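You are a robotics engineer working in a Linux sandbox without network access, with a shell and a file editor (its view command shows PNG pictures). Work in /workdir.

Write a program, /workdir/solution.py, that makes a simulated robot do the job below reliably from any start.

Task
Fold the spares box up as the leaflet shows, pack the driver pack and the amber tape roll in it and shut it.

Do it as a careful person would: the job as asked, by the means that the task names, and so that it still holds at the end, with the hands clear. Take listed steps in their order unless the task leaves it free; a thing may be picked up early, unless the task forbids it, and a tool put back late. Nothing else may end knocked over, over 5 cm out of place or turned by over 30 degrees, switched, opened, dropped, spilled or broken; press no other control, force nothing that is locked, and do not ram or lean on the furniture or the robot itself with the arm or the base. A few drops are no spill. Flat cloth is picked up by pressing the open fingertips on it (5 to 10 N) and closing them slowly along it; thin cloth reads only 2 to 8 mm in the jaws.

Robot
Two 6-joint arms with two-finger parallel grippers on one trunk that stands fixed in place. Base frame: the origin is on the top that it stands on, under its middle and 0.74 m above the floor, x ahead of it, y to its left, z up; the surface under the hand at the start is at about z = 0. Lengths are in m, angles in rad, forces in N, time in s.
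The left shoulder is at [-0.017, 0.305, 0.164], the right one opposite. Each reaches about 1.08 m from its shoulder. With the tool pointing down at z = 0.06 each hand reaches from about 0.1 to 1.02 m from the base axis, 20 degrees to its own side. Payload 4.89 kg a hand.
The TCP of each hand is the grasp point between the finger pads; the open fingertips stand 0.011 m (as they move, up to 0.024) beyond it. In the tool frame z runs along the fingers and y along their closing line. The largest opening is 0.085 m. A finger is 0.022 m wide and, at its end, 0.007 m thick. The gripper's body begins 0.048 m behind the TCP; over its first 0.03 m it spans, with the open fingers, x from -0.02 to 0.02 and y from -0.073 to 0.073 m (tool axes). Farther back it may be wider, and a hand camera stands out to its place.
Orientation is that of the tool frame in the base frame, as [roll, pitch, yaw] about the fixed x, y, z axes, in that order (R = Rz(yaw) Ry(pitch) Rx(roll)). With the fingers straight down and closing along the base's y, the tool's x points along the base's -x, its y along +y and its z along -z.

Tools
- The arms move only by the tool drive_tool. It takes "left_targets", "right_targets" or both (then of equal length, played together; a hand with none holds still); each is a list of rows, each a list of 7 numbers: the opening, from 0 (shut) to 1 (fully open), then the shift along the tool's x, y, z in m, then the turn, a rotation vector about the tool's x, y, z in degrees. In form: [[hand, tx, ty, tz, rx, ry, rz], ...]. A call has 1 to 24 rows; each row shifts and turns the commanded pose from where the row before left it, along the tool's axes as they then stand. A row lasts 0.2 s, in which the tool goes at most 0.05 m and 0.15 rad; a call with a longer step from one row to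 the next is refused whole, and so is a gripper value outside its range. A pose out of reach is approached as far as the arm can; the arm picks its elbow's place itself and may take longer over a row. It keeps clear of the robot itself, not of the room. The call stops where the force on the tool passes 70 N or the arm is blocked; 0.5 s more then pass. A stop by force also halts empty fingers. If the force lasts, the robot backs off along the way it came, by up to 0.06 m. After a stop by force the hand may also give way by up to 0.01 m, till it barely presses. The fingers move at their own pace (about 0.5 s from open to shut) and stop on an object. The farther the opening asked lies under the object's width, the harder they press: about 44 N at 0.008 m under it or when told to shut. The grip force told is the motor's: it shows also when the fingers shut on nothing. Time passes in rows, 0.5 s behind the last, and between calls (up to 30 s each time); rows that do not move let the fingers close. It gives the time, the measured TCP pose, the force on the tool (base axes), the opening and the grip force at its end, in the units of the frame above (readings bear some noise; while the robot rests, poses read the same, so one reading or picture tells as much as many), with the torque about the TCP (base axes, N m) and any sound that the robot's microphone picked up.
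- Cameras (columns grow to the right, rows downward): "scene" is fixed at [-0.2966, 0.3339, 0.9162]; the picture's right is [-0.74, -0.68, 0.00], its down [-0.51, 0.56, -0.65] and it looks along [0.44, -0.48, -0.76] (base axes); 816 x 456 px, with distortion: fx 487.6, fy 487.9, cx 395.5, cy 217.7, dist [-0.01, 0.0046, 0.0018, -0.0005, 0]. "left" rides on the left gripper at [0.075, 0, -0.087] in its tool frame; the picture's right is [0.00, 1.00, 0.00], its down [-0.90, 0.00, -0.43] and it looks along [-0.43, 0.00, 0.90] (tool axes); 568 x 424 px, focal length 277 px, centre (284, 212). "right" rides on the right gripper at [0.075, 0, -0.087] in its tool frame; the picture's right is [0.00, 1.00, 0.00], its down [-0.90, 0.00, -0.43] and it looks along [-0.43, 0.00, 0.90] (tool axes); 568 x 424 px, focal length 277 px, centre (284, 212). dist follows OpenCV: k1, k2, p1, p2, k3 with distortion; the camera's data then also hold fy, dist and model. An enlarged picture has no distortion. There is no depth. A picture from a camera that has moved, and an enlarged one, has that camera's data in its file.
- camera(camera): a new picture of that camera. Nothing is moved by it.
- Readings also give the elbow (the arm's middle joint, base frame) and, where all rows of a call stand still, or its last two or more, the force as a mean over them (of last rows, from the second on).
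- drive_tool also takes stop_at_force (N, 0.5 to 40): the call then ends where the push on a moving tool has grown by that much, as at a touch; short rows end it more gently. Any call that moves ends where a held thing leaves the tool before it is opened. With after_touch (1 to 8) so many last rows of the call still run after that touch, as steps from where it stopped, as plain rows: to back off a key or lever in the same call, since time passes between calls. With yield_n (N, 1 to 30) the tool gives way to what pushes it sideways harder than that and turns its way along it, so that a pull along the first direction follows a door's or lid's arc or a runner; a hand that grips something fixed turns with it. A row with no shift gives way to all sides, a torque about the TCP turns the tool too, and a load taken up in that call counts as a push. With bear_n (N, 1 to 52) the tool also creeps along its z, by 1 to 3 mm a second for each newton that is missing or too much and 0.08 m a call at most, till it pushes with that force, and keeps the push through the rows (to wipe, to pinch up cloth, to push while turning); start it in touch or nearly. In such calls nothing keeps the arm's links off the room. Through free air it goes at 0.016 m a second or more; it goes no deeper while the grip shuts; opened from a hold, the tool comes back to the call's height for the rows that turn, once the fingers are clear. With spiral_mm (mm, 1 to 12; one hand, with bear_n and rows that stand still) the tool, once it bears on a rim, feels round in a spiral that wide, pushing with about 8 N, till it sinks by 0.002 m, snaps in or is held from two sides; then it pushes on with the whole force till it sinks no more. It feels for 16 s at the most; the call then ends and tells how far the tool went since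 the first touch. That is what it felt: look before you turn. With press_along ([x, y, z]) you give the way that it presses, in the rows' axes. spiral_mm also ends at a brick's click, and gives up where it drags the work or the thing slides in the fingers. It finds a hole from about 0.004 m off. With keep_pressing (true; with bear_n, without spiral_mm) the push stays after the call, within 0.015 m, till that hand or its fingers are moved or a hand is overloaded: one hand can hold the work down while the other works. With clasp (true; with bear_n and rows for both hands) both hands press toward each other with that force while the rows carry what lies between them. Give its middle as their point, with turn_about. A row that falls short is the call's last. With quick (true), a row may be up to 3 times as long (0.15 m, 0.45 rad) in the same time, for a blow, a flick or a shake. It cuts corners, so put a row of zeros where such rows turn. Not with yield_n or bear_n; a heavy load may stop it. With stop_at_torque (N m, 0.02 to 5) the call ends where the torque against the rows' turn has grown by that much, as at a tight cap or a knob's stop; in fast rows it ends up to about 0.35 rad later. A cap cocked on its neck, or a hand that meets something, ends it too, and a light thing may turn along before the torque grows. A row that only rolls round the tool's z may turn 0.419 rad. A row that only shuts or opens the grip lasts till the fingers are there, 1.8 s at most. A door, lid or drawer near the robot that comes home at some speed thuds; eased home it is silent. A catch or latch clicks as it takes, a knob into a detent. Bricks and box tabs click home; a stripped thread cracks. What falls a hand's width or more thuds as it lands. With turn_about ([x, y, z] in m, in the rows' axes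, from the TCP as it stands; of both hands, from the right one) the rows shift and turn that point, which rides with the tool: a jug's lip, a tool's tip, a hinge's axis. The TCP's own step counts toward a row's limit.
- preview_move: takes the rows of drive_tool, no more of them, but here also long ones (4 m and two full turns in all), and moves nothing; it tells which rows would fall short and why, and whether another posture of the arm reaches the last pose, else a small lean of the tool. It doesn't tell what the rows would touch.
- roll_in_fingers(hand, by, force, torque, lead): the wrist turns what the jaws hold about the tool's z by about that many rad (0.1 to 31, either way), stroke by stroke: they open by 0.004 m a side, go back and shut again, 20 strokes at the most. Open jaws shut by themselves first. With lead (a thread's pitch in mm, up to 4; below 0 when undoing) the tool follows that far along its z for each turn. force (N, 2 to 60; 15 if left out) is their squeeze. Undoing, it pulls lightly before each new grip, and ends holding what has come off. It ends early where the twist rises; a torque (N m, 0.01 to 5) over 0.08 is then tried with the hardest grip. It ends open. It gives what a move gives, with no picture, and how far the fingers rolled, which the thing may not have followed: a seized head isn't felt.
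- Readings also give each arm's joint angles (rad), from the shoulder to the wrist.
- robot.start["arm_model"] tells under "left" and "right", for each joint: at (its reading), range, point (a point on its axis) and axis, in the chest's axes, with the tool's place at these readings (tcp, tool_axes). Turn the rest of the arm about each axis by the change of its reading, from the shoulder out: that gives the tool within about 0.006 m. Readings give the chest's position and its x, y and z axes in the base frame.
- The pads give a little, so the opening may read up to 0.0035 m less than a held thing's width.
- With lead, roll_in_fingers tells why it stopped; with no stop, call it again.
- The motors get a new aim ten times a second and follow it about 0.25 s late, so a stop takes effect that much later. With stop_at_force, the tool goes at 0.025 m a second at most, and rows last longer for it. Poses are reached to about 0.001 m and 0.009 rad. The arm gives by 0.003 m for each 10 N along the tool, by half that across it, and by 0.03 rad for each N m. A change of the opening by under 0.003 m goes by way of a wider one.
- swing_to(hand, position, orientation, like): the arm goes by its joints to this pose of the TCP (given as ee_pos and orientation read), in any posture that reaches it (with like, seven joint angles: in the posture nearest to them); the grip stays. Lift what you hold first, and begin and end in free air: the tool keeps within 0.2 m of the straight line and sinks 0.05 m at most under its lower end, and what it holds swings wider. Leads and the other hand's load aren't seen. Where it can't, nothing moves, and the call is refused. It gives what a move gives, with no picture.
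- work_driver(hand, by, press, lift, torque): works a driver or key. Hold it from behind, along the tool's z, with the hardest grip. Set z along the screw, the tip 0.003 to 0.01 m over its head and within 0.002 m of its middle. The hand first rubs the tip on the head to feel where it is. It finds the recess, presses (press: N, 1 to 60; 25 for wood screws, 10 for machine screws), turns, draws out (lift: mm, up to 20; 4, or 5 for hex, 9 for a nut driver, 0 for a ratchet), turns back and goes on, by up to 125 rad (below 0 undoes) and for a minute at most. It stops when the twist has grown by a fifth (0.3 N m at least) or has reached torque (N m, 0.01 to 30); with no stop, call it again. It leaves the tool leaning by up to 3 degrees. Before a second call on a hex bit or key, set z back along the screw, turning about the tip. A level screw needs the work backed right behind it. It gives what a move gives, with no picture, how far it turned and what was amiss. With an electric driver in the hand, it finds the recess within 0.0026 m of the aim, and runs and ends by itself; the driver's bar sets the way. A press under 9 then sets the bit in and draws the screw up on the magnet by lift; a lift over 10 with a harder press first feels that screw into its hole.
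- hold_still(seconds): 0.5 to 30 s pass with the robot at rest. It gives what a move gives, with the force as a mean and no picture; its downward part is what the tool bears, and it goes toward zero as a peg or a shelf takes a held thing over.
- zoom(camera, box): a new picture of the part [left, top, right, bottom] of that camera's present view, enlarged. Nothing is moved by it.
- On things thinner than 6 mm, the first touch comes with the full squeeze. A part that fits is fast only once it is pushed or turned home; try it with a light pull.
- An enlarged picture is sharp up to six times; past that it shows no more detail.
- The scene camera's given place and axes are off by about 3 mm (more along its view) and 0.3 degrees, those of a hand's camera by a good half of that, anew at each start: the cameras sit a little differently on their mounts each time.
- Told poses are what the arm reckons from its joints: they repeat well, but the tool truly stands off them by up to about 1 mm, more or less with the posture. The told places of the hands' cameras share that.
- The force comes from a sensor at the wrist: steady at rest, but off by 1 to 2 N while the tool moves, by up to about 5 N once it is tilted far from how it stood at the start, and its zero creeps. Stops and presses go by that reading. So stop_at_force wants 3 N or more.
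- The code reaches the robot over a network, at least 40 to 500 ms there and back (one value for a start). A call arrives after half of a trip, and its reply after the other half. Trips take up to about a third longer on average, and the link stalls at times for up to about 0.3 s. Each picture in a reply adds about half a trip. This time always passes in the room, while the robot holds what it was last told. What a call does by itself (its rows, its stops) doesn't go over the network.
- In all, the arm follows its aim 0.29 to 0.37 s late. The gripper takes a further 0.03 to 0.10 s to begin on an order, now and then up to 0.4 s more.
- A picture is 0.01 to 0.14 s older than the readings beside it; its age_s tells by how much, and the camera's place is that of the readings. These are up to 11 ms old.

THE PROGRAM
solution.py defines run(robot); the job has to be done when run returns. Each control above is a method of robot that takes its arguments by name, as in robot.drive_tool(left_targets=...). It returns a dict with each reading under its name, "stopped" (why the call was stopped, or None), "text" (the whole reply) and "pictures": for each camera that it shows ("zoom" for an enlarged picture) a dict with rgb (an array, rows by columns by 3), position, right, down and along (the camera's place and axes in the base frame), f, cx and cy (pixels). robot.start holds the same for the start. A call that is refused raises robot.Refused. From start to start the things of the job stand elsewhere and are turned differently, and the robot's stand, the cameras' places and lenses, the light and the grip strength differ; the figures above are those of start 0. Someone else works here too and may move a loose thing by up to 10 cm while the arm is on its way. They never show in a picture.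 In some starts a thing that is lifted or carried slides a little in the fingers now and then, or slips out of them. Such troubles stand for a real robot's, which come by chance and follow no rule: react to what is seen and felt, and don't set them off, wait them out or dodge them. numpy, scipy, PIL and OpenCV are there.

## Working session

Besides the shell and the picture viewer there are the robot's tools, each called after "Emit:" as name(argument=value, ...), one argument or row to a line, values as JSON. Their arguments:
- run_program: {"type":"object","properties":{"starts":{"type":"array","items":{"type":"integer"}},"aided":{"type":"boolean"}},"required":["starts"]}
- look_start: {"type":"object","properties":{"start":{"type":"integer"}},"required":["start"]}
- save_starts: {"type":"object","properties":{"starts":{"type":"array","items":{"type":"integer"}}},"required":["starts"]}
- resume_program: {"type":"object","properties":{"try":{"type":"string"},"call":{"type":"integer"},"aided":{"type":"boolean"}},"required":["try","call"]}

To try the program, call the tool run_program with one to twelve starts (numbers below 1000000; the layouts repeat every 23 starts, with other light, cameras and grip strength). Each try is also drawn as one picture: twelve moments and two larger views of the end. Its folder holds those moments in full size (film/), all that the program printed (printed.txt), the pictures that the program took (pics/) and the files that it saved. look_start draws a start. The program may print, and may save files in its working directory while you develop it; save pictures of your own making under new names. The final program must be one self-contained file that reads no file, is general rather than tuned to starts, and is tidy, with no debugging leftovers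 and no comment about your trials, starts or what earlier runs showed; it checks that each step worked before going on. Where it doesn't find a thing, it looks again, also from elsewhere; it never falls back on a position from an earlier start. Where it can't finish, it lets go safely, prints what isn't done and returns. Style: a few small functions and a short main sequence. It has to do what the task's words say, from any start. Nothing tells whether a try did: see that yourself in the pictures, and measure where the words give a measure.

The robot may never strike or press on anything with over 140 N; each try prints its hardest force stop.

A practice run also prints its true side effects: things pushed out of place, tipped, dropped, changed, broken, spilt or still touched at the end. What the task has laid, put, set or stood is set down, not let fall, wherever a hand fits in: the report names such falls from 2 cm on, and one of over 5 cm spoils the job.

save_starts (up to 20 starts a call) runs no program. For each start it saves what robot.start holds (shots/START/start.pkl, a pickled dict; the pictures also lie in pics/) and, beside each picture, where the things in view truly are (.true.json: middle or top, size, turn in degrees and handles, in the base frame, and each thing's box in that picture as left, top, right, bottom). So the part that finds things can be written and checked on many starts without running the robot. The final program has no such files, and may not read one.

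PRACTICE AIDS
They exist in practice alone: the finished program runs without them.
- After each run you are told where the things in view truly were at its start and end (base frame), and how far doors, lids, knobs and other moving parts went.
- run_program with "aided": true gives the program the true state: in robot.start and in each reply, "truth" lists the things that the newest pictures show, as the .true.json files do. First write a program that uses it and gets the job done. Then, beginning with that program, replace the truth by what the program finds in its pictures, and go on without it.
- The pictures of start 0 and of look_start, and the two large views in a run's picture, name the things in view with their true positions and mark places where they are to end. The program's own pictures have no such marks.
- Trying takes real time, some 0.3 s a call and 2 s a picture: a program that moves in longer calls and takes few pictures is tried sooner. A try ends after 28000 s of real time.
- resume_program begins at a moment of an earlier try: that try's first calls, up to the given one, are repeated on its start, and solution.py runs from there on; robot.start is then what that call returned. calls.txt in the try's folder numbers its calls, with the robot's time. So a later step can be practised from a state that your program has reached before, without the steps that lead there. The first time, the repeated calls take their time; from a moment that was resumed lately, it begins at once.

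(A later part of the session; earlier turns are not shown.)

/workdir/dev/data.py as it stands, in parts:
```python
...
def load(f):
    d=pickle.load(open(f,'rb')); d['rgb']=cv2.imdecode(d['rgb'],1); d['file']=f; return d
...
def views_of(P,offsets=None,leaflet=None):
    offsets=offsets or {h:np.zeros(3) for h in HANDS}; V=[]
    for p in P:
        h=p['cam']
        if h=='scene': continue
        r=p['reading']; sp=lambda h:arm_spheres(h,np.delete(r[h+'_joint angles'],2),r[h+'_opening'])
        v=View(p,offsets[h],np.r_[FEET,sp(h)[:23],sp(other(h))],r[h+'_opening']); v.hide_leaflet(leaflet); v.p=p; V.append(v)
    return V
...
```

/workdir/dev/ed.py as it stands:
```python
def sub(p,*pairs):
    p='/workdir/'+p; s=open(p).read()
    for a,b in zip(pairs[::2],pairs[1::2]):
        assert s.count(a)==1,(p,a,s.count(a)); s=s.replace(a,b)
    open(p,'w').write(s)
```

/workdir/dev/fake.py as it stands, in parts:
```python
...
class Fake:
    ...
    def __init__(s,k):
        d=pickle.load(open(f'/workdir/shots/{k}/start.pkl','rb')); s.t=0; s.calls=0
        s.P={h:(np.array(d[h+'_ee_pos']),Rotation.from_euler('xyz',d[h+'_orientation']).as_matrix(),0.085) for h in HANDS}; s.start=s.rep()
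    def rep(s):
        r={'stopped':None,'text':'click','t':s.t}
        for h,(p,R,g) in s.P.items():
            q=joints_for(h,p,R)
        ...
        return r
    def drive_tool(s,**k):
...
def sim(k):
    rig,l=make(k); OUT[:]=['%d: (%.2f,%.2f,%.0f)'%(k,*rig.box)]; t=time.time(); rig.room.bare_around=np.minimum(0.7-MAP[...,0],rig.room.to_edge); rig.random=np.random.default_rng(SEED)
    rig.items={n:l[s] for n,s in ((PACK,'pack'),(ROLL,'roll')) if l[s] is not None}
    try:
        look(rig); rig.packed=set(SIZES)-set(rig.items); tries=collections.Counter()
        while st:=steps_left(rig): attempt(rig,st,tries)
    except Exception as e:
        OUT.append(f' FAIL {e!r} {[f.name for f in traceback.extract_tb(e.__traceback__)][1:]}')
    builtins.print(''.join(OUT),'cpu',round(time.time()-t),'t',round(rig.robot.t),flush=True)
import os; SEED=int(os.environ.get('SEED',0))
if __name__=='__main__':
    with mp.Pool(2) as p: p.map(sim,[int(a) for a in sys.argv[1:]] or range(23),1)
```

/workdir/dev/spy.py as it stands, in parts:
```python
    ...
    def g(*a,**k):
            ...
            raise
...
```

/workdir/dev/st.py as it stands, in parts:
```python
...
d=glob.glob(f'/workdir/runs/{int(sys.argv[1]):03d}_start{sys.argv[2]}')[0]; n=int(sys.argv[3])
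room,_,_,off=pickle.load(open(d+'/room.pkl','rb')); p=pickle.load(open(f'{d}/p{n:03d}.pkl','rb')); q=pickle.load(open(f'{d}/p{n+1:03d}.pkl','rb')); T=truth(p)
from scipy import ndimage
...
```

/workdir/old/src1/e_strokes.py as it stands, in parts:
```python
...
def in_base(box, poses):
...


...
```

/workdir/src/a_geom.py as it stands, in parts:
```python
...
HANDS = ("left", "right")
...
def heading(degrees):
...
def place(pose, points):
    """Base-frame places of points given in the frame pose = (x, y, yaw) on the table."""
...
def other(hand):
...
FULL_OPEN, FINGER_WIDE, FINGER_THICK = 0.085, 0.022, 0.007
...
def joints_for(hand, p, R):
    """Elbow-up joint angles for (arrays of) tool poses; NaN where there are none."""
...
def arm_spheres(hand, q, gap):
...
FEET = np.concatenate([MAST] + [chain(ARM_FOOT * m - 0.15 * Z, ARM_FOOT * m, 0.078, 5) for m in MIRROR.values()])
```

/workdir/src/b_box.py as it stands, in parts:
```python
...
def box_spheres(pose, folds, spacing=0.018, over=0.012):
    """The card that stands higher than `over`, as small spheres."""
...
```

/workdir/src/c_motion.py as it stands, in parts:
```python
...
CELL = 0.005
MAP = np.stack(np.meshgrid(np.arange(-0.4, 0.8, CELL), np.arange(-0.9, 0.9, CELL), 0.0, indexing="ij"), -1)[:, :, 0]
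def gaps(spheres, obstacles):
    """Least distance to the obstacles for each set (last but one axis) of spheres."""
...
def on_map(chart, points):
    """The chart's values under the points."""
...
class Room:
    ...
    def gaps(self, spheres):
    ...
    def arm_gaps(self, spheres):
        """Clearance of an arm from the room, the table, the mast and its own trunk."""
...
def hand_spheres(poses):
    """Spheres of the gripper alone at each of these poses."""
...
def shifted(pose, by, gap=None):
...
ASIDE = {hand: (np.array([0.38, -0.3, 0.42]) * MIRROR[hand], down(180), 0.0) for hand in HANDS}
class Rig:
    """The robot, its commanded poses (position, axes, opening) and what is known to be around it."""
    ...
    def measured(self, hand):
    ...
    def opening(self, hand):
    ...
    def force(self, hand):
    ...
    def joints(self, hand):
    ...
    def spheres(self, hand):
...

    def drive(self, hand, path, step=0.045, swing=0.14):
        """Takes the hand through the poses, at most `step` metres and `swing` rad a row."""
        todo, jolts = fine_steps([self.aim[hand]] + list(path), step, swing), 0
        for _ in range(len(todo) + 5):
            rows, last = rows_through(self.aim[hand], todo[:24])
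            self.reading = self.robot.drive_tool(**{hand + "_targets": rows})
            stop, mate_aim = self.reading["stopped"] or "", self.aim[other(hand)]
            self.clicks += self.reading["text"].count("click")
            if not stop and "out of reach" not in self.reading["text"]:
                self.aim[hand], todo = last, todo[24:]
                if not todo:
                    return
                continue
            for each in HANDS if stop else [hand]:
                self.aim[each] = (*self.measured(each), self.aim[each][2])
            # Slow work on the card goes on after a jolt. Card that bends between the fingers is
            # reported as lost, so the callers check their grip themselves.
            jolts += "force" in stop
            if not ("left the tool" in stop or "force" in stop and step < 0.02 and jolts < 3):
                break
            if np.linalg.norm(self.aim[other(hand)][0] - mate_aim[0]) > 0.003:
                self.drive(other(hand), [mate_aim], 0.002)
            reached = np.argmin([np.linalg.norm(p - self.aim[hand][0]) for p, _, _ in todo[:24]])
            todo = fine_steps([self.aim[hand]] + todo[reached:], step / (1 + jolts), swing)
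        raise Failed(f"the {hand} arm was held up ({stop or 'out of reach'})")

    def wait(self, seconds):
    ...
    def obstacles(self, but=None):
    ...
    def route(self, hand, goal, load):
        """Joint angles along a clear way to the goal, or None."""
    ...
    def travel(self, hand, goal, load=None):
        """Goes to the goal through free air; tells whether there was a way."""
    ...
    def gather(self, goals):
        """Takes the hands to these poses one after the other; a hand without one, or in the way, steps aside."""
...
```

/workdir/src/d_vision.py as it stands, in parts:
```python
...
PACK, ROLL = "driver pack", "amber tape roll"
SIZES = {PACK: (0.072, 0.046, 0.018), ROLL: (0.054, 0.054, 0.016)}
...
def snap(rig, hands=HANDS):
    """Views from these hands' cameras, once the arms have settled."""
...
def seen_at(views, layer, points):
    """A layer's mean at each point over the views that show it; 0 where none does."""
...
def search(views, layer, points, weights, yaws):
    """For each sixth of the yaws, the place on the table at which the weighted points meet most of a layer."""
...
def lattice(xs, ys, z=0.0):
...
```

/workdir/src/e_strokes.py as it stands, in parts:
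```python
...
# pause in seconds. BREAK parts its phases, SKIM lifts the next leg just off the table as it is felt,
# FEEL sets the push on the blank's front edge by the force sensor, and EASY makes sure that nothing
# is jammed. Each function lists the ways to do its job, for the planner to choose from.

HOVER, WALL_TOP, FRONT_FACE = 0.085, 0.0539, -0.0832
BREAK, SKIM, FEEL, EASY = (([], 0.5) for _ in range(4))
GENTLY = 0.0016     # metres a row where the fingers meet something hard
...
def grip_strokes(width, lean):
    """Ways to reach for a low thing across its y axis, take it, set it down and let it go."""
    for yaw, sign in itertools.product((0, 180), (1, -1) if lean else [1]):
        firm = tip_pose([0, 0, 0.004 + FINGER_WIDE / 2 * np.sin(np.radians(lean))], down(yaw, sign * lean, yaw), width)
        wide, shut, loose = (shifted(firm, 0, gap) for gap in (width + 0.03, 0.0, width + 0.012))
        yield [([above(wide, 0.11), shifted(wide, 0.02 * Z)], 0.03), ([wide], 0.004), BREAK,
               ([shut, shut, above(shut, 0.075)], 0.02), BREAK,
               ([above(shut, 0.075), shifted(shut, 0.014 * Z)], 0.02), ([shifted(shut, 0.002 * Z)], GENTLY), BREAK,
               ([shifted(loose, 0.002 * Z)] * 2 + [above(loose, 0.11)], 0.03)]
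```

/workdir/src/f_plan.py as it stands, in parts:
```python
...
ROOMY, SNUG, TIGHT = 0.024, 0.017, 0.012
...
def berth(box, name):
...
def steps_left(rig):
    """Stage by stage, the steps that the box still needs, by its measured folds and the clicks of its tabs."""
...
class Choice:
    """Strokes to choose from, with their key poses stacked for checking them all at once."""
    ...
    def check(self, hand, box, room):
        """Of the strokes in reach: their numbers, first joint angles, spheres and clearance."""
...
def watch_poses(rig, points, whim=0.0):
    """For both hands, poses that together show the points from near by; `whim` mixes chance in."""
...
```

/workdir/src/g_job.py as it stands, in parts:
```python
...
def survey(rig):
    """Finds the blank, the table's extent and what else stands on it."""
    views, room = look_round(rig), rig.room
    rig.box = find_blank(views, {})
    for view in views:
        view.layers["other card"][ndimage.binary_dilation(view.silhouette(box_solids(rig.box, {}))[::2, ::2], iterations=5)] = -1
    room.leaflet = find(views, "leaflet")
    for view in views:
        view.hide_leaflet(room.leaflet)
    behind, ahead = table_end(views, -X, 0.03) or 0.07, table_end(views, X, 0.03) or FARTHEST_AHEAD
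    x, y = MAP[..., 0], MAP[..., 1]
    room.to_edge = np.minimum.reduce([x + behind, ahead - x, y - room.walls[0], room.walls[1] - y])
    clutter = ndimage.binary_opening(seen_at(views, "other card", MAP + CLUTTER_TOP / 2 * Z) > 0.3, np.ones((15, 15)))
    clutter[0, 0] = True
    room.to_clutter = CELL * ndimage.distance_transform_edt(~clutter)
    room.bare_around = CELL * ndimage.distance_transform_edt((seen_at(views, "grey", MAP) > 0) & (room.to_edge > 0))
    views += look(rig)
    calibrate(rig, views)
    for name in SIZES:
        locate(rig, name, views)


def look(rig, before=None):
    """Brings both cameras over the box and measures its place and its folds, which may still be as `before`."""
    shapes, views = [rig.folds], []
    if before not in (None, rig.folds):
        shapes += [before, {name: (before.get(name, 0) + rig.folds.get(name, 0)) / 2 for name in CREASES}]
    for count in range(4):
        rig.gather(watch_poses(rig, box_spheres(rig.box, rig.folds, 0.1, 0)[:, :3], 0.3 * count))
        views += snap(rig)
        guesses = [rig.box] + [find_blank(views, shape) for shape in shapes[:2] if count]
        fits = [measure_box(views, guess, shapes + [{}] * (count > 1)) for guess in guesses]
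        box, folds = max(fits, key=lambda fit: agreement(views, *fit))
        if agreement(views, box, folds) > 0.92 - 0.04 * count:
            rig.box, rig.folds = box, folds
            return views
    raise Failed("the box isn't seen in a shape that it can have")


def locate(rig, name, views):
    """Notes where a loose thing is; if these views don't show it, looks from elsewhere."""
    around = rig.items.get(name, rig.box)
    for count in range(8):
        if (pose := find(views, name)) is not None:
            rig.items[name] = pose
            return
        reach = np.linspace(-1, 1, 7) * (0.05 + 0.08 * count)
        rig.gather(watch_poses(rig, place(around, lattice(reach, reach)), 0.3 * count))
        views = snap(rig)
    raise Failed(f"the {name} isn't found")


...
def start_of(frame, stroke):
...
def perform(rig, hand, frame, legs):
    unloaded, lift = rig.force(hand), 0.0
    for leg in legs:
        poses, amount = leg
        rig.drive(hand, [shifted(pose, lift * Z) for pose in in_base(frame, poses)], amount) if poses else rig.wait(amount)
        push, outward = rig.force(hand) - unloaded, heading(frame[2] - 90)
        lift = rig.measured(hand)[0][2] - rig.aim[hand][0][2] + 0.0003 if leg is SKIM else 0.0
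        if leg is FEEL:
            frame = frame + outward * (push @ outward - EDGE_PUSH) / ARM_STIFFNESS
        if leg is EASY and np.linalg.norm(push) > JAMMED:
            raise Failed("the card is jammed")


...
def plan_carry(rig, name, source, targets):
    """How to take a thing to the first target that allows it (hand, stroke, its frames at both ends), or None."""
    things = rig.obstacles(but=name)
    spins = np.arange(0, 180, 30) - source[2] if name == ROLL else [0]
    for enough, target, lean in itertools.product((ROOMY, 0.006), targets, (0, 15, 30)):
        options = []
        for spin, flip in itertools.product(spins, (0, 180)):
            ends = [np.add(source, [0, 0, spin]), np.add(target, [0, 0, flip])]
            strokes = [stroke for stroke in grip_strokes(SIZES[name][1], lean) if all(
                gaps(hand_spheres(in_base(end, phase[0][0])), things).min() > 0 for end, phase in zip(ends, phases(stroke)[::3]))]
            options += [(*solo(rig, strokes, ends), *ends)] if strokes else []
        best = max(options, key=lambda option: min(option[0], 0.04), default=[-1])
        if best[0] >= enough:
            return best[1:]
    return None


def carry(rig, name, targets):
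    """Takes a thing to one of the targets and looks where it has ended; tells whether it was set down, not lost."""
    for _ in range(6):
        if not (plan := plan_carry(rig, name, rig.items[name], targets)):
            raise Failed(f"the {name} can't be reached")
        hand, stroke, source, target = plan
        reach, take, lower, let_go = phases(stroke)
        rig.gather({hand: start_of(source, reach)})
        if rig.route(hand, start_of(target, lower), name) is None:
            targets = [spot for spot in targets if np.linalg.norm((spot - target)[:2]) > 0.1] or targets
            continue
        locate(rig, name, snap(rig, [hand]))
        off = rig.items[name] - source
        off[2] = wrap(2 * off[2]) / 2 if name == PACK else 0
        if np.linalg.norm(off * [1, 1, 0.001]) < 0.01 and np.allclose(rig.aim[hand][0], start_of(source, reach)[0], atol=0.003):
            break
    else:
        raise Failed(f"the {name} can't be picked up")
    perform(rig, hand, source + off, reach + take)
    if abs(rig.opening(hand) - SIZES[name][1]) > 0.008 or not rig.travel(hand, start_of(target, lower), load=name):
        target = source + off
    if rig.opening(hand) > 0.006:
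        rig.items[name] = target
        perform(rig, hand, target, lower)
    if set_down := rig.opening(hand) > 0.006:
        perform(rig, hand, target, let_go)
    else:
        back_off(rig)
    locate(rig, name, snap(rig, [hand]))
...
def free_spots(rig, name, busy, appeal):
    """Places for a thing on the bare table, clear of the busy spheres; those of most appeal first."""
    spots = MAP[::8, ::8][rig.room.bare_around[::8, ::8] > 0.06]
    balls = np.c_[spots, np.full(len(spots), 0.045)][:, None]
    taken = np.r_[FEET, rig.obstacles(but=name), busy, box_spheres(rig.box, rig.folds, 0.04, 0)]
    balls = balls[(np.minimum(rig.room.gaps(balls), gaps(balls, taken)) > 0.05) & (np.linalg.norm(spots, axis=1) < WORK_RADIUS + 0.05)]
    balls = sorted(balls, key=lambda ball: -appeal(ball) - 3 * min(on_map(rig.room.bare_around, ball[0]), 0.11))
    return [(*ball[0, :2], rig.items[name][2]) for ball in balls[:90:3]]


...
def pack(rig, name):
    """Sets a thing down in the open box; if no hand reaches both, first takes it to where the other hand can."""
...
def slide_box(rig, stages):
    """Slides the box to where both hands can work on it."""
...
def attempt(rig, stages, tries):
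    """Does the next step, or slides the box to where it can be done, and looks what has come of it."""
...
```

```bash
cd /workdir; dev/s
```

```text
[1=1] leaflet None None walls [-1. 0.505] x -0.07 0.295 clutter 1 slide pack [FAILED in carry : the driver pack can't be reached] slide pack [FAILED in carry : the driver pack can't be reached] slide pack [FAILED in carry : the driver pack can't be reached] slide pack [FAILED in carry : the driver pack can't be reached] slide pack [FAILED in carry : the driver pack can't be reached] slide pack [FAILED in carry : the driver pack can't be reached] slide pack [FAILED in carry : the driver pack can't be reached] slide pack [FAILED in carry : the driver pack can't be reached] [Stopped, as 'room for side-' didn't work out. Not done: side-, side+, front ear-, front ear+, back ear-, back ear+, hook, tuck, wing-, wing+, flap, lo] [end t 127.9 cpu 33] err 1.9
[3=3] 6.7,0.7,0.8 walls [-1. 1.] x -0.055 0.78 clutter 2309 slide S- slide pack [lost] S+ FE- FE+ BE- BE+ hook slide pack roll tuck cc W- W+ flap loosen pack roll shut [end t 1007.9 cpu 73] err 1.7
[6=6] None walls [-1. 1.] x -0.07 0.395 clutter 420 S+ slide pack roll S- FE- FE+ BE- BE+ hook tuck cc W-<W-=16/16> W- W+ flap loosen pack roll shut {t=1010 right passed its limit  [ 0.2988 -0.1742  0.074 ]} [end t 1051.4 cpu 61] err 3.3
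[8=8] -6.7,0.7,-0.8 walls [-1. 1.] x -0.07 0.73 clutter 2255 slide pack roll S- slide S+ FE- FE+ BE- BE+ hook<RIM=1/48> tuck cc W- W+ slide flap loosen pack roll shut {t=1038 left passed its limit a [0.3529 0.1907 0.0747]} [end t 1079.6 cpu 75] err 3.2
[10=10] 4.0,0.6,1.0 walls [-1. 1.] x -0.055 0.78 clutter 2238 S- slide pack roll S+ FE- FE+ BE- BE+ hook slide pack tuck roll cc W- W+ flap loosen pack roll shut [end t 1219.0 cpu 67] err 2.0
[11=11] 0.3,0.6,0.4 walls [-1. 1.] x -0.105 0.73 clutter 2334 slide pack S+ S-<BE-=-18/0> FE- slide FE+ BE- BE+ hook<RIM=1/45> tuck cc slide roll W- W+ {t=868 left passed its limit a [0.1083 0.1498 0.0242]} flap loosen pack roll shut [end t 1179.3 cpu 74] err 1.8
[12=12] 4.4,0.7,1.0 walls [-0.71 1. ] x -0.105 0.73 clutter 2093 slide slide S+ slide pack roll [lost] roll S- FE- BE- BE+ slide FE+ hook<RIM=1/44> tuck cc W- W+ slide flap loosen pack roll shut [end t 1132.1 cpu 79] err 2.7
[17=17] -4.7,-0.5,0.0 walls [-1. 1.] x -0.11 0.725 clutter 2308 S- slide roll S+ FE- FE+ BE- BE+ hook tuck cc W- W+ slide flap loosen pack roll shut [end t 998.6 cpu 67] err 1.6
[18=18] 4.1,2.4,1.2 walls [-1. 1.] x -0.06 0.78 clutter 2080 S- slide S+ FE- FE+ BE- slide pack [FAILED in carry : the arms have no clear way] slide pack [FAILED in carry : the arms have no clear way] slide pack [FAILED in carry : the arms have no clear way] slide pack [FAILED in carry : the arms have no clear way] slide pack [FAILED in carry : the arms have no clear way] slide pack [FAILED in carry : the arms have no clear way] slide pack [FAILED in carry : the arms have no clear way] slide pack [FAILED in carry : the arms have no clear way] [Stopped, as 'room for back ear+' didn't work out. Not done: back ear+, hook, tuck, wing-, wing+, flap, loosen, driver pack, amber tape roll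, shut.] [end t 579.9 cpu 141] err 2.4
[24=1] leaflet None None walls [-1. 0.505] x -0.07 0.3 clutter 1 slide pack S- S+ BE- BE+ slide FE- FE+ slide hook<RIM=45/48> tuck cc slide W+ slide flap slide W- slide loosen pack roll [lost] roll slide shut [end t 1466.4 cpu 87] err 1.9
```

```bash
cd /workdir/dev; grep -v "^#\|Looking\|FAILED" ../runs/097_start1/log.txt | head -6 | cut -c1-160; grep "pack p\|plan" ../runs/097_start18/log.txt | head -5; cat > rp.py <<'E'
exec(open('/workdir/dev/fake.py').read().split("if __name__=='__main__'")[0])
print=builtins.print; np.set_printoptions(precision=3)
def replay(run,start,i=-1):
    d=f'/workdir/runs/{run:03d}_start{start}'; p=pickle.load(open(sorted(glob.glob(d+'/p*.pkl'))[i],'rb')); r=p['reading']
    f=Fake(0); f.P={h:(np.array(r[h+'_ee_pos']),Rotation.from_euler('xyz',r[h+'_orientation']).as_matrix(),0.0) for h in HANDS}; f.start=f.rep()
    rig=Rig(f); rig.room.__dict__.update(pickle.load(open(d+'/room.pkl','rb'))[0]); rig.box,rig.folds,rig.items=p['box'],p['folds'],p['items']
    return rig
def chart(rig):
    r=rig.room; im=np.uint8(np.dstack([np.clip(r.bare_around*2000,0,255),(r.to_edge>0)*80+(r.bare_around>0.06)*100,(r.to_clutter==0)*255]))
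    P=lambda p:tuple(int(v) for v in ((np.array(p[:2])-MAP[0,0,:2])/CELL)[::-1])
    for s in box_spheres(rig.box,rig.folds,0.01,0): cv2.circle(im,P(s),1,(0,140,200),-1)
    for s in FEET[FEET[:,2]<0.2]: cv2.circle(im,P(s),int(s[3]/CELL),(200,200,200))
    for q in rig.items.values(): cv2.circle(im,P(q),7,(255,255,255),2)
    if r.leaflet is not None: cv2.polylines(im,[np.array([P(q) for q in place(r.leaflet,[[-.21,0,0],[.21,0,0],[.21,.2,0],[-.21,.2,0]])])],True,(0,255,255))
    return im[::-1,::-1]
E
cat > zz.py <<'E'
from rp import *
a,b=replay(97,1),replay(97,18)
cv2.imwrite('../tmp/a.png',np.hstack([chart(a),chart(b),chart(replay(97,24,12))]))
print(a.items,len(free_spots(a,PACK,FEET,lambda b:0)),plan_carry(a,PACK,a.items[PACK],[a.items[PACK]]) is not None)
hand,stroke,src,tg=plan_carry(b,PACK,b.items[PACK],[b.items[PACK]]); g=start_of(src,stroke); print(b.items,hand,g[0],joints_for(hand,*g[:2]),b.joints(hand)); print(b.route(hand,g,None) is None)
E
python3 zz.py
```

```text
   <t=91 p11 0.018,-0.240,343 n=2 a=1.00> e=-1.9,-0.7,0.6 
   <pack p11> [  0.206  -0.423 -18.4  ] -0.6,-1.3,0.6
   <roll p11> [ 0.114 -0.647 26.4  ] -0.0,2.2,0.4
leaflet None None walls [-1.     0.505] x -0.07 0.295 clutter 1 off [-0.5   0.75  0.  ] [ 2.25  2.   -1.  ]
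   <t=96 p13 0.018,-0.241,342 n=2 a=1.00> e=-1.7,-1.5,0.3 
   <t=100 p15 0.018,-0.241,342 n=2 a=1.00> e=-1.7,-1.5,0.3 
   <pack p11> [ 0.179  0.328 45.6  ] 2.1,2.2,1.6
   <plan> right [ 0.179  0.328 45.6  ] [  0.16  -0.62 225.6 ] lean 15
   <plan> right [ 0.179  0.328 45.6  ] [  0.16  -0.62 225.6 ] lean 15
   <plan> right [ 0.179  0.328 45.6  ] [  0.12  -0.62 225.6 ] lean 15
   <plan> right [ 0.179  0.328 45.6  ] [  0.12  -0.62 225.6 ] lean 15
{'driver pack': array([  0.206,  -0.423, -18.4  ]), 'amber tape roll': array([ 0.114, -0.647, 26.4  ])} 4 True
{'driver pack': array([ 0.179,  0.328, 45.6  ]), 'amber tape roll': array([0.253, 0.215, 1.6  ])} right [0.183 0.332 0.124] [ 1.199  0.848  0.885  1.492  1.469 -2.751] [-0.073 -0.728  1.986  1.259  1.57  -0.073]
True
```

View /workdir/tmp/a.png

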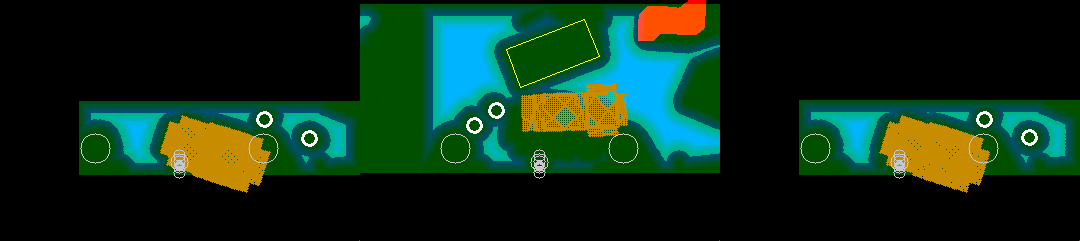

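```bash
cd /workdir/dev; cat > zz.py <<'E'
from rp import *
b=replay(97,18)
for lean in (0,15,30,45):
  for h in HANDS:
    S=list(grip_strokes(SIZES[PACK][1],lean)); u,q,sp,room=Choice(S).check(h,b.items[PACK],b.room)
    qm=joints_for(other(h),*ASIDE[other(h)][:2])
    print(lean,h,u,room,[gaps(sp,arm_spheres(other(h),qm+[d,0,0,0,0,0],0)).min(-1) for d in (0,-1,1)] if len(u) else '')
hand,stroke,src,tg=plan_carry(b,PACK,b.items[PACK],[b.items[PACK]]); g=start_of(src,stroke)
s=arm_spheres(hand,joints_for(hand,*g[:2]),g[2]); m=b.spheres('left'); D=cdist(s[:,:3],m[:,:3])-s[:,3:]-m[:,3]; i,j=np.unravel_index(D.argmin(),D.shape); print(D.min(),i,j,s[i],m[j],b.joints('left'))
E
python3 zz.py; ls ../runs/*/room.pkl | sed 's/.*runs\///; s/\/room.pkl//' | grep -E "^(08[27]|097)" | tr '\n' ' '
```

```text
0 left [] [] 
0 right [0 1] [0.039 0.039] [array([-0.008, -0.027]), array([-0.089, -0.089]), array([0.001, 0.001])]
15 left [] [] 
15 right [0 1 2 3] [0.037 0.043 0.043 0.037] [array([ 0.006, -0.03 , -0.049, -0.007]), array([-0.089, -0.088, -0.088, -0.089]), array([ 0.006, -0.001, -0.001,  0.006])]
30 left [] [] 
30 right [0 1 2 3] [0.042 0.037 0.037 0.042] [array([-0.027, -0.063, -0.063, -0.027]), array([-0.068, -0.079, -0.057, -0.07 ]), array([0.014, 0.001, 0.001, 0.014])]
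45 left [3] [-0.047] [array([0.31]), array([0.255]), array([0.164])]
45 right [1 2] [0.017 0.015] [array([-0.065, -0.065]), array([-0.068, -0.037]), array([0.007, 0.007])]
-0.028770744047868557 17 27 [ 0.2   -0.04   0.431  0.045] [ 0.205 -0.036  0.492  0.045] [0.979 0.184 1.618 1.803 1.568 0.981]
082_start0 082_start10 082_start12 082_start2 082_start4 082_start5 082_start7 082_start9 087_start13 087_start15 087_start16 087_start17 087_start18 087_start19 087_start20 087_start21 087_start22 087_start24 087_start25 087_start37 097_start1 097_start10 097_start11 097_start12 097_start17 097_start18 097_start24 097_start3 097_start6 097_start8 
```

```bash
cd /workdir; python3 - <<'E'
import glob,re,numpy as np
for d in sorted(glob.glob('runs/08[27]_*')+glob.glob('runs/097_*')):
    L=open(d+'/log.txt').read().split('\n')
    for a,b in zip(L,L[1:]):
        if '<plan>' in a and re.search(r'<(pack|roll) p',b):
            f=lambda s:np.array(re.search(r'\[(.*?)\]',s)[1].split(),float)
            if np.linalg.norm((f(a)-f(b))[:2])>0.008: print(d,b[:12],f(a),f(b))
E
grep -l "has moved" runs/*/log.txt
```

```text
runs/087_start13    <roll p86 [ 0.357 -0.442  0.   ] [ 0.359 -0.46  22.   ]
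runs/087_start16    <pack p16 [  0.131   0.256 116.8  ] [  0.138   0.262 115.8  ]
runs/087_start20    <pack p70 [  0.342   0.418 102.   ] [ 0.356  0.416 10.8  ]
runs/087_start37    <pack p76 [ 0.292  0.516 79.4  ] [  0.307   0.521 172.6  ]
runs/097_start11    <roll p54 [0.166 0.156 0.   ] [ 0.165  0.164 17.2  ]
runs/097_start11    <pack p76 [  0.28    0.387 114.   ] [  0.284   0.379 114.4  ]
runs/097_start24    <pack p91 [  0.24   -0.566 -23.2  ] [  0.236  -0.583 160.2  ]
runs/097_start3    <pack p20 [ 0.302  0.149 69.2  ] [ 0.312  0.152 60.8  ]
runs/082_start2/log.txt
```

```bash
cd /workdir/dev && python3 - <<'E'
from ed import sub
sub('src/g_job.py','''    spins = np.arange(0, 180, 30) - source[2] if name == ROLL else [0]
    for enough, target, lean in itertools.product((ROOMY, 0.006), targets, (0, 15, 30)):
        options = []
        for spin, flip in itertools.product(spins, (0, 180)):
            ends = [np.add(source, [0, 0, spin]), np.add(target, [0, 0, flip])]
            strokes = [stroke for stroke in grip_strokes(SIZES[name][1], lean) if all(
''','''    spins = np.arange(0, 180, 30) - source[2] if name == ROLL else [0]
    grips = list(zip((0, 90), SIZES[name][1::-1]))
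    for (across, width), enough, target, lean in itertools.product(grips, (ROOMY, TIGHT), targets, (0, 15, 30)):
        options = []
        for spin, flip in itertools.product(spins, (0, 180)):
            ends = [np.add(source, [0, 0, across + spin]), np.add(target, [0, 0, across + flip])]
            strokes = [stroke for stroke in grip_strokes(width, lean) if all(
''','''    if abs(rig.opening(hand) - SIZES[name][1]) > 0.008 or not rig.travel(hand, start_of(target, lower), load=name):
''','''    misgripped = min(abs(rig.opening(hand) - width) for width in SIZES[name][:2]) > 0.008
    if misgripped or not rig.travel(hand, start_of(target, lower), load=name):
''','''    spots = MAP[::8, ::8][rig.room.bare_around[::8, ::8] > 0.06]
''','''    spots = MAP[::4, ::4][rig.room.bare_around[::4, ::4] > 0.055]
''','''gaps(balls, taken)) > 0.05) &''','''gaps(balls, taken)) > 0.04) &''',
'''    return [(*ball[0, :2], rig.items[name][2]) for ball in balls[:90:3]]
''','''    chosen = []
    for x, y, *_ in np.reshape(balls, (-1, 4)):
        if all(np.hypot(x - spot[0], y - spot[1]) > 0.05 for spot in chosen):
            chosen.append((x, y, rig.items[name][2]))
    return chosen[:40]
''','''    room.bare_around = CELL * ndimage.distance_transform_edt((seen_at(views, "grey", MAP) > 0) & (room.to_edge > 0))
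''','',
'''        locate(rig, name, views)


def look(''','''        locate(rig, name, views)
    bare = seen_at(views, "grey", MAP) > 0
    for spot in [*box_spheres(rig.box, {}, 0.04, 0), *rig.items.values()]:
        bare |= np.hypot(x - spot[0], y - spot[1]) < 0.055
    room.bare_around = CELL * ndimage.distance_transform_edt(bare & (room.to_edge > 0))


def look(''',
'''    unloaded, lift = rig.force(hand), 0.0
    for leg in legs:
        poses, amount = leg
        rig.drive(hand, [shifted(pose, lift * Z) for pose in in_base(frame, poses)], amount) if poses else rig.wait(amount)
        push, outward = rig.force(hand) - unloaded, heading(frame[2] - 90)
        lift = rig.measured(hand)[0][2] - rig.aim[hand][0][2] + 0.0007 if leg is SKIM else 0.0
'''.replace('0.0007','0.0003'),'''    unloaded = rig.force(hand)
    for previous, leg in zip([None] + legs, legs):
        poses, amount = leg
        lift = rig.measured(hand)[0][2] - rig.aim[hand][0][2] + 0.0003 if previous is SKIM else 0.0
        if poses:
            rig.drive(hand, [shifted(pose, lift * Z) for pose in in_base(frame, poses)], amount, wary=previous is WARY)
        else:
            rig.wait(amount)
        push, outward = rig.force(hand) - unloaded, heading(frame[2] - 90)
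''')
sub('src/e_strokes.py','''BREAK, SKIM, FEEL, EASY = (([], 0.5) for _ in range(4))''','''BREAK, SKIM, WARY, FEEL, EASY = (([], 0.5) for _ in range(5))''',
'''# FEEL sets the push on the blank's front edge by the force sensor, and EASY makes sure that nothing
# is jammed. Each function lists the ways to do its job, for the planner to choose from.
''','''# WARY gives the next leg up at a touch, FEEL sets the push on the blank's front edge by the force
# sensor, and EASY makes sure that nothing is jammed. Each function lists the ways to do its job,
# for the planner to choose from.
''','(width + 0.03, 0.0, width + 0.012)','(min(width + 0.03, FULL_OPEN), 0.0, width + 0.012)',
'''shifted(wide, 0.02 * Z)], 0.03), ([wide], 0.004), BREAK,''','''shifted(wide, 0.022 * Z)], 0.03), WARY, ([wide], 0.004), BREAK,''')
sub('src/c_motion.py','''swing=0.14):
        """Takes the hand through the poses, at most `step` metres and `swing` rad a row."""
''','''swing=0.14, wary=False):
        """Takes the hand through the poses, at most `step` metres and `swing` rad a row; if wary, only while it touches nothing."""
''','''drive_tool(**{hand + "_targets": rows})''','''drive_tool(**{hand + "_targets": rows}, **({"stop_at_force": 8} if wary else {}))''',
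'''            if not ("left the tool" in stop or''','''            if wary or not ("left the tool" in stop or''')
E
cat > real.py <<'E'
"""kinematic whole-job test from surveyed rooms; MOVE=1 displaces the items at random"""
from rp import *
import rp
def rooms():
    R={}
    for f in sorted(glob.glob('/workdir/runs/*/room.pkl')):
        n,k=f.split('/')[-2].split('_start')
        if int(n)>=82: R[int(k)]=int(n)
    return R
def one(a):
    k,seed=a; n=rooms()[k]; rig=replay(n,k,11); _,rig.box,rig.items,_=pickle.load(open(f'/workdir/runs/{n:03d}_start{k}/room.pkl','rb')); rig.folds={}
    rig.random=np.random.default_rng(seed); x,y=MAP[...,0],MAP[...,1]; bare=rig.room.bare_around>0
    for spot in [*box_spheres(rig.box, {}, 0.04, 0), *rig.items.values()]: bare |= np.hypot(x - spot[0], y - spot[1]) < 0.055
    rig.room.bare_around = CELL * ndimage.distance_transform_edt(bare & (rig.room.to_edge > 0))
    OUT[:]=['%d/%d:'%a]; t=time.time(); tries=collections.Counter(); G=np.random.default_rng(seed+100*k); when=G.integers(0,14) if MOVE else -1
    try:
        while st:=steps_left(rig):
            if when==sum(tries.values()) and rig.items:
                nm=list(rig.items)[G.integers(len(rig.items))]
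                for _ in range(99):
                    p=rig.items[nm]+G.uniform(.05,.1)*heading(G.uniform(0,360))+[0,0,G.uniform(-30,30)]; b=np.array([[*p[:2],0,0.043]])
                    if on_map(rig.room.bare_around,p)>0.045 and min(gaps(b,np.r_[FEET,rig.obstacles(nm),box_spheres(rig.box,rig.folds,.02,0)]),rig.room.gaps(b))>0.01: rig.items[nm]=p; OUT.append(' M%s%.2f,%.2f'%(nm[-4],*p[:2])); break
            attempt(rig,st,tries)
    except Exception as e: OUT.append(f' FAIL {e!r} {[f.name for f in traceback.extract_tb(e.__traceback__)][1:]}'); pickle.dump(rig,open(f'/workdir/tmp/rig{k}_{seed}.pkl','wb'))
    s=''.join(k for k,_ in itertools.groupby(OUT))
    builtins.print(s[:600] if '[' in s else OUT[0]+'ok s%d c%d'%(s.count('('),s.count('>')),'cpu',round(time.time()-t),end='\n' if '[' in s else '; ',flush=True)
rp.print=lambda *a:0
MOVE=int(os.environ.get('MOVE',0))
if __name__=='__main__':
    ks=[int(a) for a in sys.argv[2:]] or sorted(rooms())
    with mp.Pool(2) as p: p.map(one,[(k,s) for s in eval(sys.argv[1]) for k in ks],1)
E
export OMP_NUM_THREADS=1; timeout 570 python3 real.py "[0,1,2]" 1 18 24 0
```

```text
1/0: pack>0.20,-0.54 (0.16,-0.20,342). (0.18,-0.08,346). (0.18,-0.03,355). (0.13,-0.12,437). (0.21,-0.20,370). (0.23,-0.27,398). (0.07,-0.20,328). (0.18,-0.15,268). pack>0.19,-0.18 roll>0.19,-0.11. FAIL Failed('the arms have no clear way') ['attempt', 'look', 'gather'] cpu 38
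24/0:ok s8 c3 cpu 29; 0/0: [carry driver pack: the driver pack can't be reached] [slide_box ['side-', 'side+']: the driver pack can't be reached] [carry driver pack: the driver pack can't be reached] [slide_box ['side-', 'side+']: the driver pack can't be reached] [carry driver pack: the driver pack can't be reached] [slide_box ['side-', 'side+']: the driver pack can't be reached] [carry driver pack: the driver pack can't be reached] [slide_box ['side-', 'side+']: the driver pack can't be reached] [carry driver pack: the driver pack can't be reached] [slide_box ['side-', 'side+']: the driver pack can't be reached]  cpu 57
1/1:ok s7 c3 cpu 28; 18/0:. (0.25,-0.11,189). [carry driver pack: the driver pack can't be picked up] [slide_box ['back ear+']: the driver pack can't be picked up] roll>0.32,0.46 (0.25,0.08,163). (0.26,0.12,173). [carry driver pack: the driver pack can't be picked up] FAIL Failed("'driver pack' didn't work out") ['attempt'] cpu 157
24/1:ok s7 c3 cpu 29; 0/1: [carry driver pack: the driver pack can't be reached] [slide_box ['side-', 'side+']: the driver pack can't be reached] [carry driver pack: the driver pack can't be reached] [slide_box ['side-', 'side+']: the driver pack can't be reached] [carry driver pack: the driver pack can't be reached] [slide_box ['side-', 'side+']: the driver pack can't be reached] [carry driver pack: the driver pack can't be reached] [slide_box ['side-', 'side+']: the driver pack can't be reached] (0.06,-0.15,202). (0.17,-0.09,174). (0.08,-0.16,125). (0.06,-0.19,105). (0.18,-0.13,179). (0.15,-0.11,162). [carry driv cpu 30
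1/2:ok s7 c3 cpu 23; 18/1:. (0.26,-0.03,196). [carry driver pack: the driver pack can't be picked up] [slide_box ['hook']: the driver pack can't be picked up] [carry driver pack: the driver pack can't be picked up] [slide_box ['hook']: the driver pack can't be picked up] [carry driver pack: the driver pack can't be picked up] [slide_box ['hook']: the driver pack can't be picked up] roll>0.28,0.46 (0.25,0.06,164). (0.27,0.14,175). [carry driver pack: the driver pack can't be picked up] FAIL Failed("'driver pack' didn't work out") ['attempt'] cpu 175
24/2:ok s6 c3 cpu 22; 0/2: [carry driver pack: the driver pack can't be reached] [slide_box ['side-', 'side+']: the driver pack can't be reached] [carry driver pack: the driver pack can't be reached] [slide_box ['side-', 'side+']: the driver pack can't be reached] (0.06,-0.16,202). (0.17,-0.10,175). (0.08,-0.18,124). (0.04,-0.22,98). [carry driver pack: the driver pack can't be reached] [slide_box ['hook']: the driver pack can't be reached] (0.06,-0.16,126). (0.05,-0.18,134). (0.20,-0.16,91). pack>0.22,-0.38 [carry amber tape roll: the amber tape roll can't be reached] [slide_box ['wing-', 'wing+']: the amber tape  cpu 34
18/2:. (0.26,-0.05,201). [carry driver pack: the driver pack can't be picked up] [slide_box ['hook']: the driver pack can't be picked up] (0.26,-0.16,197). (0.27,-0.19,225). [carry driver pack: the driver pack can't be picked up] FAIL Failed("'driver pack' didn't work out") ['attempt'] cpu 163
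```

```bash
cd /workdir/dev; cat > zz.py <<'E'
from real import *
def table(b,name):
  things=b.obstacles(name); print(b.items[name],b.box)
  for across,w in ((0,.046),(90,.072)) if name==PACK else [(a,.054) for a in (0,45,90,135)]:
    for lean in (0,15,30):
      for h in HANDS:
        S=list(grip_strokes(w,lean)); e=b.items[name]+[0,0,across]; u,q,sp,room=Choice(S).check(h,e,b.room)
        qm=joints_for(other(h),*ASIDE[other(h)][:2])
        if len(u): print(across,lean,h,u,'room',np.round(1000*room),'mate',np.round(1000*gaps(sp,arm_spheres(other(h),qm,0)).min(-1)),'things',[round(1000*gaps(hand_spheres(in_base(e,S[i][0][0])),things).min()) for i in u])
if __name__=='__main__':
  a=replay(82,0,13); a.items=pickle.load(open('../runs/082_start0/room.pkl','rb'))[2]; table(a,PACK)
  b=pickle.load(open('../tmp/rig18_0.pkl','rb')); table(b,PACK)
  c=pickle.load(open('../tmp/rig1_0.pkl','rb')); print(c.aim['left'][0],c.aim['right'][0],c.joints('left'),c.joints('right'),gaps(c.spheres('left'),c.spheres('right')),[c.room.arm_gaps(c.spheres(h)) for h in HANDS],[c.route(h,ASIDE[h],None) is None for h in HANDS])
E
python3 zz.py
```

```text
[ 0.033  0.1   90.2  ] [  0.102  -0.197 202.6  ]
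0 0 left [0 1] room [21. -2.] mate [241. 200.] things [178, 178]
0 0 right [0 1] room [-9. -9.] mate [ 8. 46.] things [178, 178]
0 15 left [1 2] room [ -8. -25.] mate [208. 170.] things [185, 185]
0 15 right [0 1 2 3] room [ 15.  -8. -25.  15.] mate [-22.  36.  76.  12.] things [173, 185, 185, 173]
0 30 left [1 2] room [-36. -25.] mate [137. 137.] things [190, 190]
0 30 right [0 1 2 3] room [ 49. -36. -25.  49.] mate [-58.  71. 104. -58.] things [167, 190, 190, 167]
90 0 left [0 1] room [-12. -12.] mate [225. 225.] things [208, 178]
90 0 right [0 1] room [-12. -12.] mate [29. 29.] things [208, 178]
90 15 left [0 1 2 3] room [-10.  -7.  -7. -10.] mate [227. 223. 223. 227.] things [214, 181, 146, 213]
90 15 right [0 1 2 3] room [-56.  -7.  -7. -56.] mate [34. 25. 25. 34.] things [214, 181, 146, 213]
90 30 left [0 1 2 3] room [-13.   2.   2. -13.] mate [230. 223. 223. 230.] things [218, 153, 118, 218]
90 30 right [0 1 2 3] room [-63.   2.   2. -63.] mate [40. 23. 23. 40.] things [218, 153, 118, 218]
[ 0.179  0.328 45.6  ] [  0.269   0.118 173.776]
0 0 right [0 1] room [39. 39.] mate [ -8. -27.] things [69, 69]
0 15 right [0 1 2 3] room [37. 43. 43. 37.] mate [  6. -30. -49.  -7.] things [80, 58, 58, 80]
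0 30 right [0 1 2 3] room [42. 37. 37. 42.] mate [-27. -63. -63. -27.] things [44, 46, 46, 82]
90 0 right [0 1] room [38. 38.] mate [-27. -14.] things [78, 78]
90 15 right [0 1 2 3] room [ 8. 63. 63.  8.] mate [-53.  -5.  -5. -24.] things [86, 64, 57, 86]
90 30 left [1 2] room [24. 32.] mate [409. 409.] things [50, 27]
90 30 right [0 1 2 3] room [-27.  57.  44. -27.] mate [-68.   5.   5. -67.] things [90, 50, 27, 90]
[0.38 0.3  0.42] [ 0.32 -0.16  0.25] [-0.044 -0.394  1.692  1.299  1.571 -0.043] [ 0.412 -0.343  2.099  1.756  1.57   1.983] 0.32021829143235636 [np.float64(0.030583683945233447), np.float64(0.14974267784874923)] [False, False]
```

```bash
cd /workdir/dev; cat > zy.py <<'E'
from zz import *
a=pickle.load(open('../tmp/rig0_0.pkl','rb')); b=pickle.load(open('../tmp/rig18_0.pkl','rb'))
fs=rp.free_spots
def f(*x): r=fs(*x); print(np.round(np.array(r)[:,:2],2).tolist()); return r
rp.free_spots=f
try: rp.slide_box(a,steps_left(a))
except Failed as e: print(e)
pc=rp.plan_carry
def g(*x): r=pc(*x); len(x[3])>1 and print(r and (r[0],r[2],r[3],joints_for(r[0],*start_of(r[2],r[1])[:2]),joints_for(r[0],*start_of(r[3],r[1])[:2]))); return r
rp.plan_carry=g
print(g(b,PACK,b.items[PACK],[berth(b.box,PACK)]*2) is None)
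try: rp.pack(b,PACK)
except Failed as e: print(e,b.aim['left'][0],b.aim['right'][0])
cv2.imwrite('../tmp/a.png',np.hstack([chart(a),chart(b)]))
E
python3 zy.py
```

```text
None
True
[[0.34, 0.28], [0.1, 0.18], [0.26, 0.3], [0.08, 0.12], [0.42, 0.26], [0.2, 0.3], [0.1, 0.24], [0.38, 0.32], [0.04, 0.16], [0.48, 0.26], [0.44, 0.32], [0.04, 0.22], [0.5, 0.32], [0.44, 0.38], [0.22, 0.36], [0.54, 0.28], [0.06, -0.12], [0.5, 0.38], [0.08, -0.18], [0.2, -0.24], [0.56, 0.34], [0.6, 0.26], [0.36, -0.24], [0.46, 0.44], [0.26, -0.26], [0.14, -0.24], [0.64, 0.22], [0.32, -0.28], [0.08, -0.24], [0.62, 0.32], [0.56, 0.4], [0.52, 0.44], [0.22, -0.3], [0.4, -0.28], [0.28, -0.32], [0.36, -0.32], [0.02, -0.16], [0.46, 0.5], [0.24, -0.36], [0.32, -0.36]]
('left', array([  0.179,   0.328, 135.6  ]), array([  0.38,   0.32, 135.6 ]), array([ 0.21 , -0.495,  2.498,  1.55 ,  1.842,  2.639]), array([0.132, 0.037, 2.119, 1.724, 1.875, 2.566]))
('left', array([  0.179,   0.328, 135.6  ]), array([  0.34,   0.28, 135.6 ]), array([ 0.21 , -0.495,  2.498,  1.55 ,  1.842,  2.639]), array([ 0.242, -0.004,  2.153,  1.688,  1.828,  2.67 ]))
('left', array([  0.179,   0.328, 135.6  ]), array([  0.34,   0.28, 135.6 ]), array([ 0.21 , -0.495,  2.498,  1.55 ,  1.842,  2.639]), array([ 0.242, -0.004,  2.153,  1.688,  1.828,  2.67 ]))
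('left', array([  0.179,   0.328, 135.6  ]), array([  0.34,   0.28, 135.6 ]), array([ 0.21 , -0.495,  2.498,  1.55 ,  1.842,  2.639]), array([ 0.242, -0.004,  2.153,  1.688,  1.828,  2.67 ]))
('left', array([  0.179,   0.328, 135.6  ]), array([  0.34,   0.28, 135.6 ]), array([ 0.21 , -0.495,  2.498,  1.55 ,  1.842,  2.639]), array([ 0.242, -0.004,  2.153,  1.688,  1.828,  2.67 ]))
('left', array([  0.179,   0.328, 135.6  ]), array([  0.34,   0.28, 135.6 ]), array([ 0.21 , -0.495,  2.498,  1.55 ,  1.842,  2.639]), array([ 0.242, -0.004,  2.153,  1.688,  1.828,  2.67 ]))
the driver pack can't be picked up [0.184 0.323 0.12 ] [ 0.38 -0.3   0.42]
```

View /workdir/tmp/a.png

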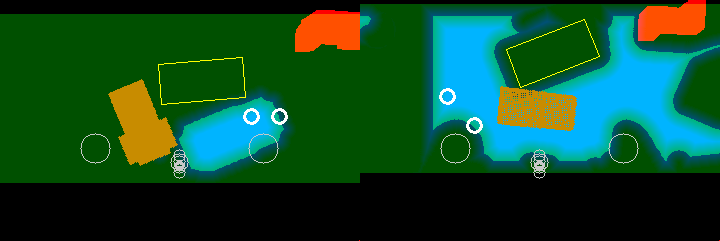

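```bash
cd /workdir/dev && python3 - <<'E'
from ed import sub
sub('src/g_job.py','''        if not (plan := plan_carry(rig, name, rig.items[name], targets)):
''','''        seen = rig.items[name]
        if not (plan := plan_carry(rig, name, seen, targets)):
''','off = rig.items[name] - source','off = rig.items[name] - seen',
'''def look(rig, before=None):''','''def watch(rig, points, whim):
    """Views of the points from both hands, or else from where the hands have got to."""
    for more in (0, 0.3, 0.6):
        with contextlib.suppress(Failed):
            rig.gather(watch_poses(rig, points, whim + more))
            break
    return snap(rig)


def look(rig, before=None):''','''        rig.gather(watch_poses(rig, box_spheres(rig.box, rig.folds, 0.1, 0)[:, :3], 0.3 * count))
        views += snap(rig)
''','''        views += watch(rig, box_spheres(rig.box, rig.folds, 0.1, 0)[:, :3], 0.3 * count)
''','''        rig.gather(watch_poses(rig, place(around, lattice(reach, reach)), 0.3 * count))
        views = snap(rig)
''','''        views = watch(rig, place(around, lattice(reach, reach)), 0.3 * count)
''')
E
cat > zy.py <<'E'
from data import *
for f in glob.glob('../runs/082_*/room.pkl'):
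    R=pickle.load(open(f,'rb')); V=views_of([load(x) for x in sorted(glob.glob(f[:-8]+'p*.pkl'))[:12]],R[3],R[0]['leaflet'])
    R[0]['bare_around']=CELL*ndimage.distance_transform_edt((seen_at(V,'grey',MAP)>0)&(R[0]['to_edge']>0)); pickle.dump(R,open(f,'wb'))
E
python3 zy.py; export OMP_NUM_THREADS=1; python3 real.py "[0]"
```

```text
1/0: pack>0.20,-0.54 (0.16,-0.20,342). (0.18,-0.08,346). (0.18,-0.03,355). (0.13,-0.12,437). (0.21,-0.20,370). (0.23,-0.27,398). (0.07,-0.20,328). (0.18,-0.15,268). pack>0.19,-0.18 roll>0.19,-0.11. FAIL Failed('the arms have no clear way') ['attempt', 'look', 'gather'] cpu 29
0/0: pack>0.32,0.38 (0.05,-0.14,203). (0.10,-0.15,201). (0.17,-0.05,174). (0.08,-0.20,209). (0.16,-0.10,177). (0.17,-0.17,178). pack>0.58,0.38 roll>0.48,-0.46 (0.36,0.23,99). (0.28,0.25,140). pack>0.25,0.26 [carry amber tape roll: the amber tape roll can't be picked up] FAIL Failed("'amber tape roll' didn't work out") ['attempt'] cpu 42
2/0:ok s2 c3 cpu 20; 4/0:ok s1 c3 cpu 11; 3/0:ok s4 c4 cpu 27; 5/0:ok s8 c3 cpu 25; 6/0:ok s2 c4 cpu 17; 8/0: pack>0.52,0.38 roll>0.40,-0.46 (0.25,0.08,168). pack>0.58,0.40 (0.39,0.20,135). pack>0.26,0.38. [carry driver pack: the driver pack can't be picked up] FAIL Failed('the arms have no clear way') ['attempt', 'look', 'gather'] cpu 23
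7/0: pack>0.50,0.38 roll>0.38,-0.48 (0.18,0.17,181). (0.17,0.19,166). [fold back ear+: the arms have no clear way]. pack>0.58,0.38 (0.32,0.21,137). (0.32,0.20,148). pack>0.29,0.21 roll>0.35,0.18. cpu 26
9/0:ok s3 c3 cpu 19; 10/0:ok s2 c5 cpu 19; 12/0:ok s4 c5 cpu 16; 11/0:ok s3 c6 cpu 19; 13/0:ok s3 c5 cpu 18; 15/0:ok s2 c3 cpu 23; 16/0:ok s2 c3 cpu 19; 17/0:ok s2 c4 cpu 20; 19/0:ok s2 c3 cpu 16; 18/0:ok s3 c4 cpu 28; 20/0:ok s2 c3 cpu 16; 21/0:ok s5 c4 cpu 25; 22/0:ok s2 c3 cpu 17; 25/0:ok s3 c4 cpu 22; 24/0:ok s8 c3 cpu 28; 37/0:ok s3 c2 cpu 22; 
```

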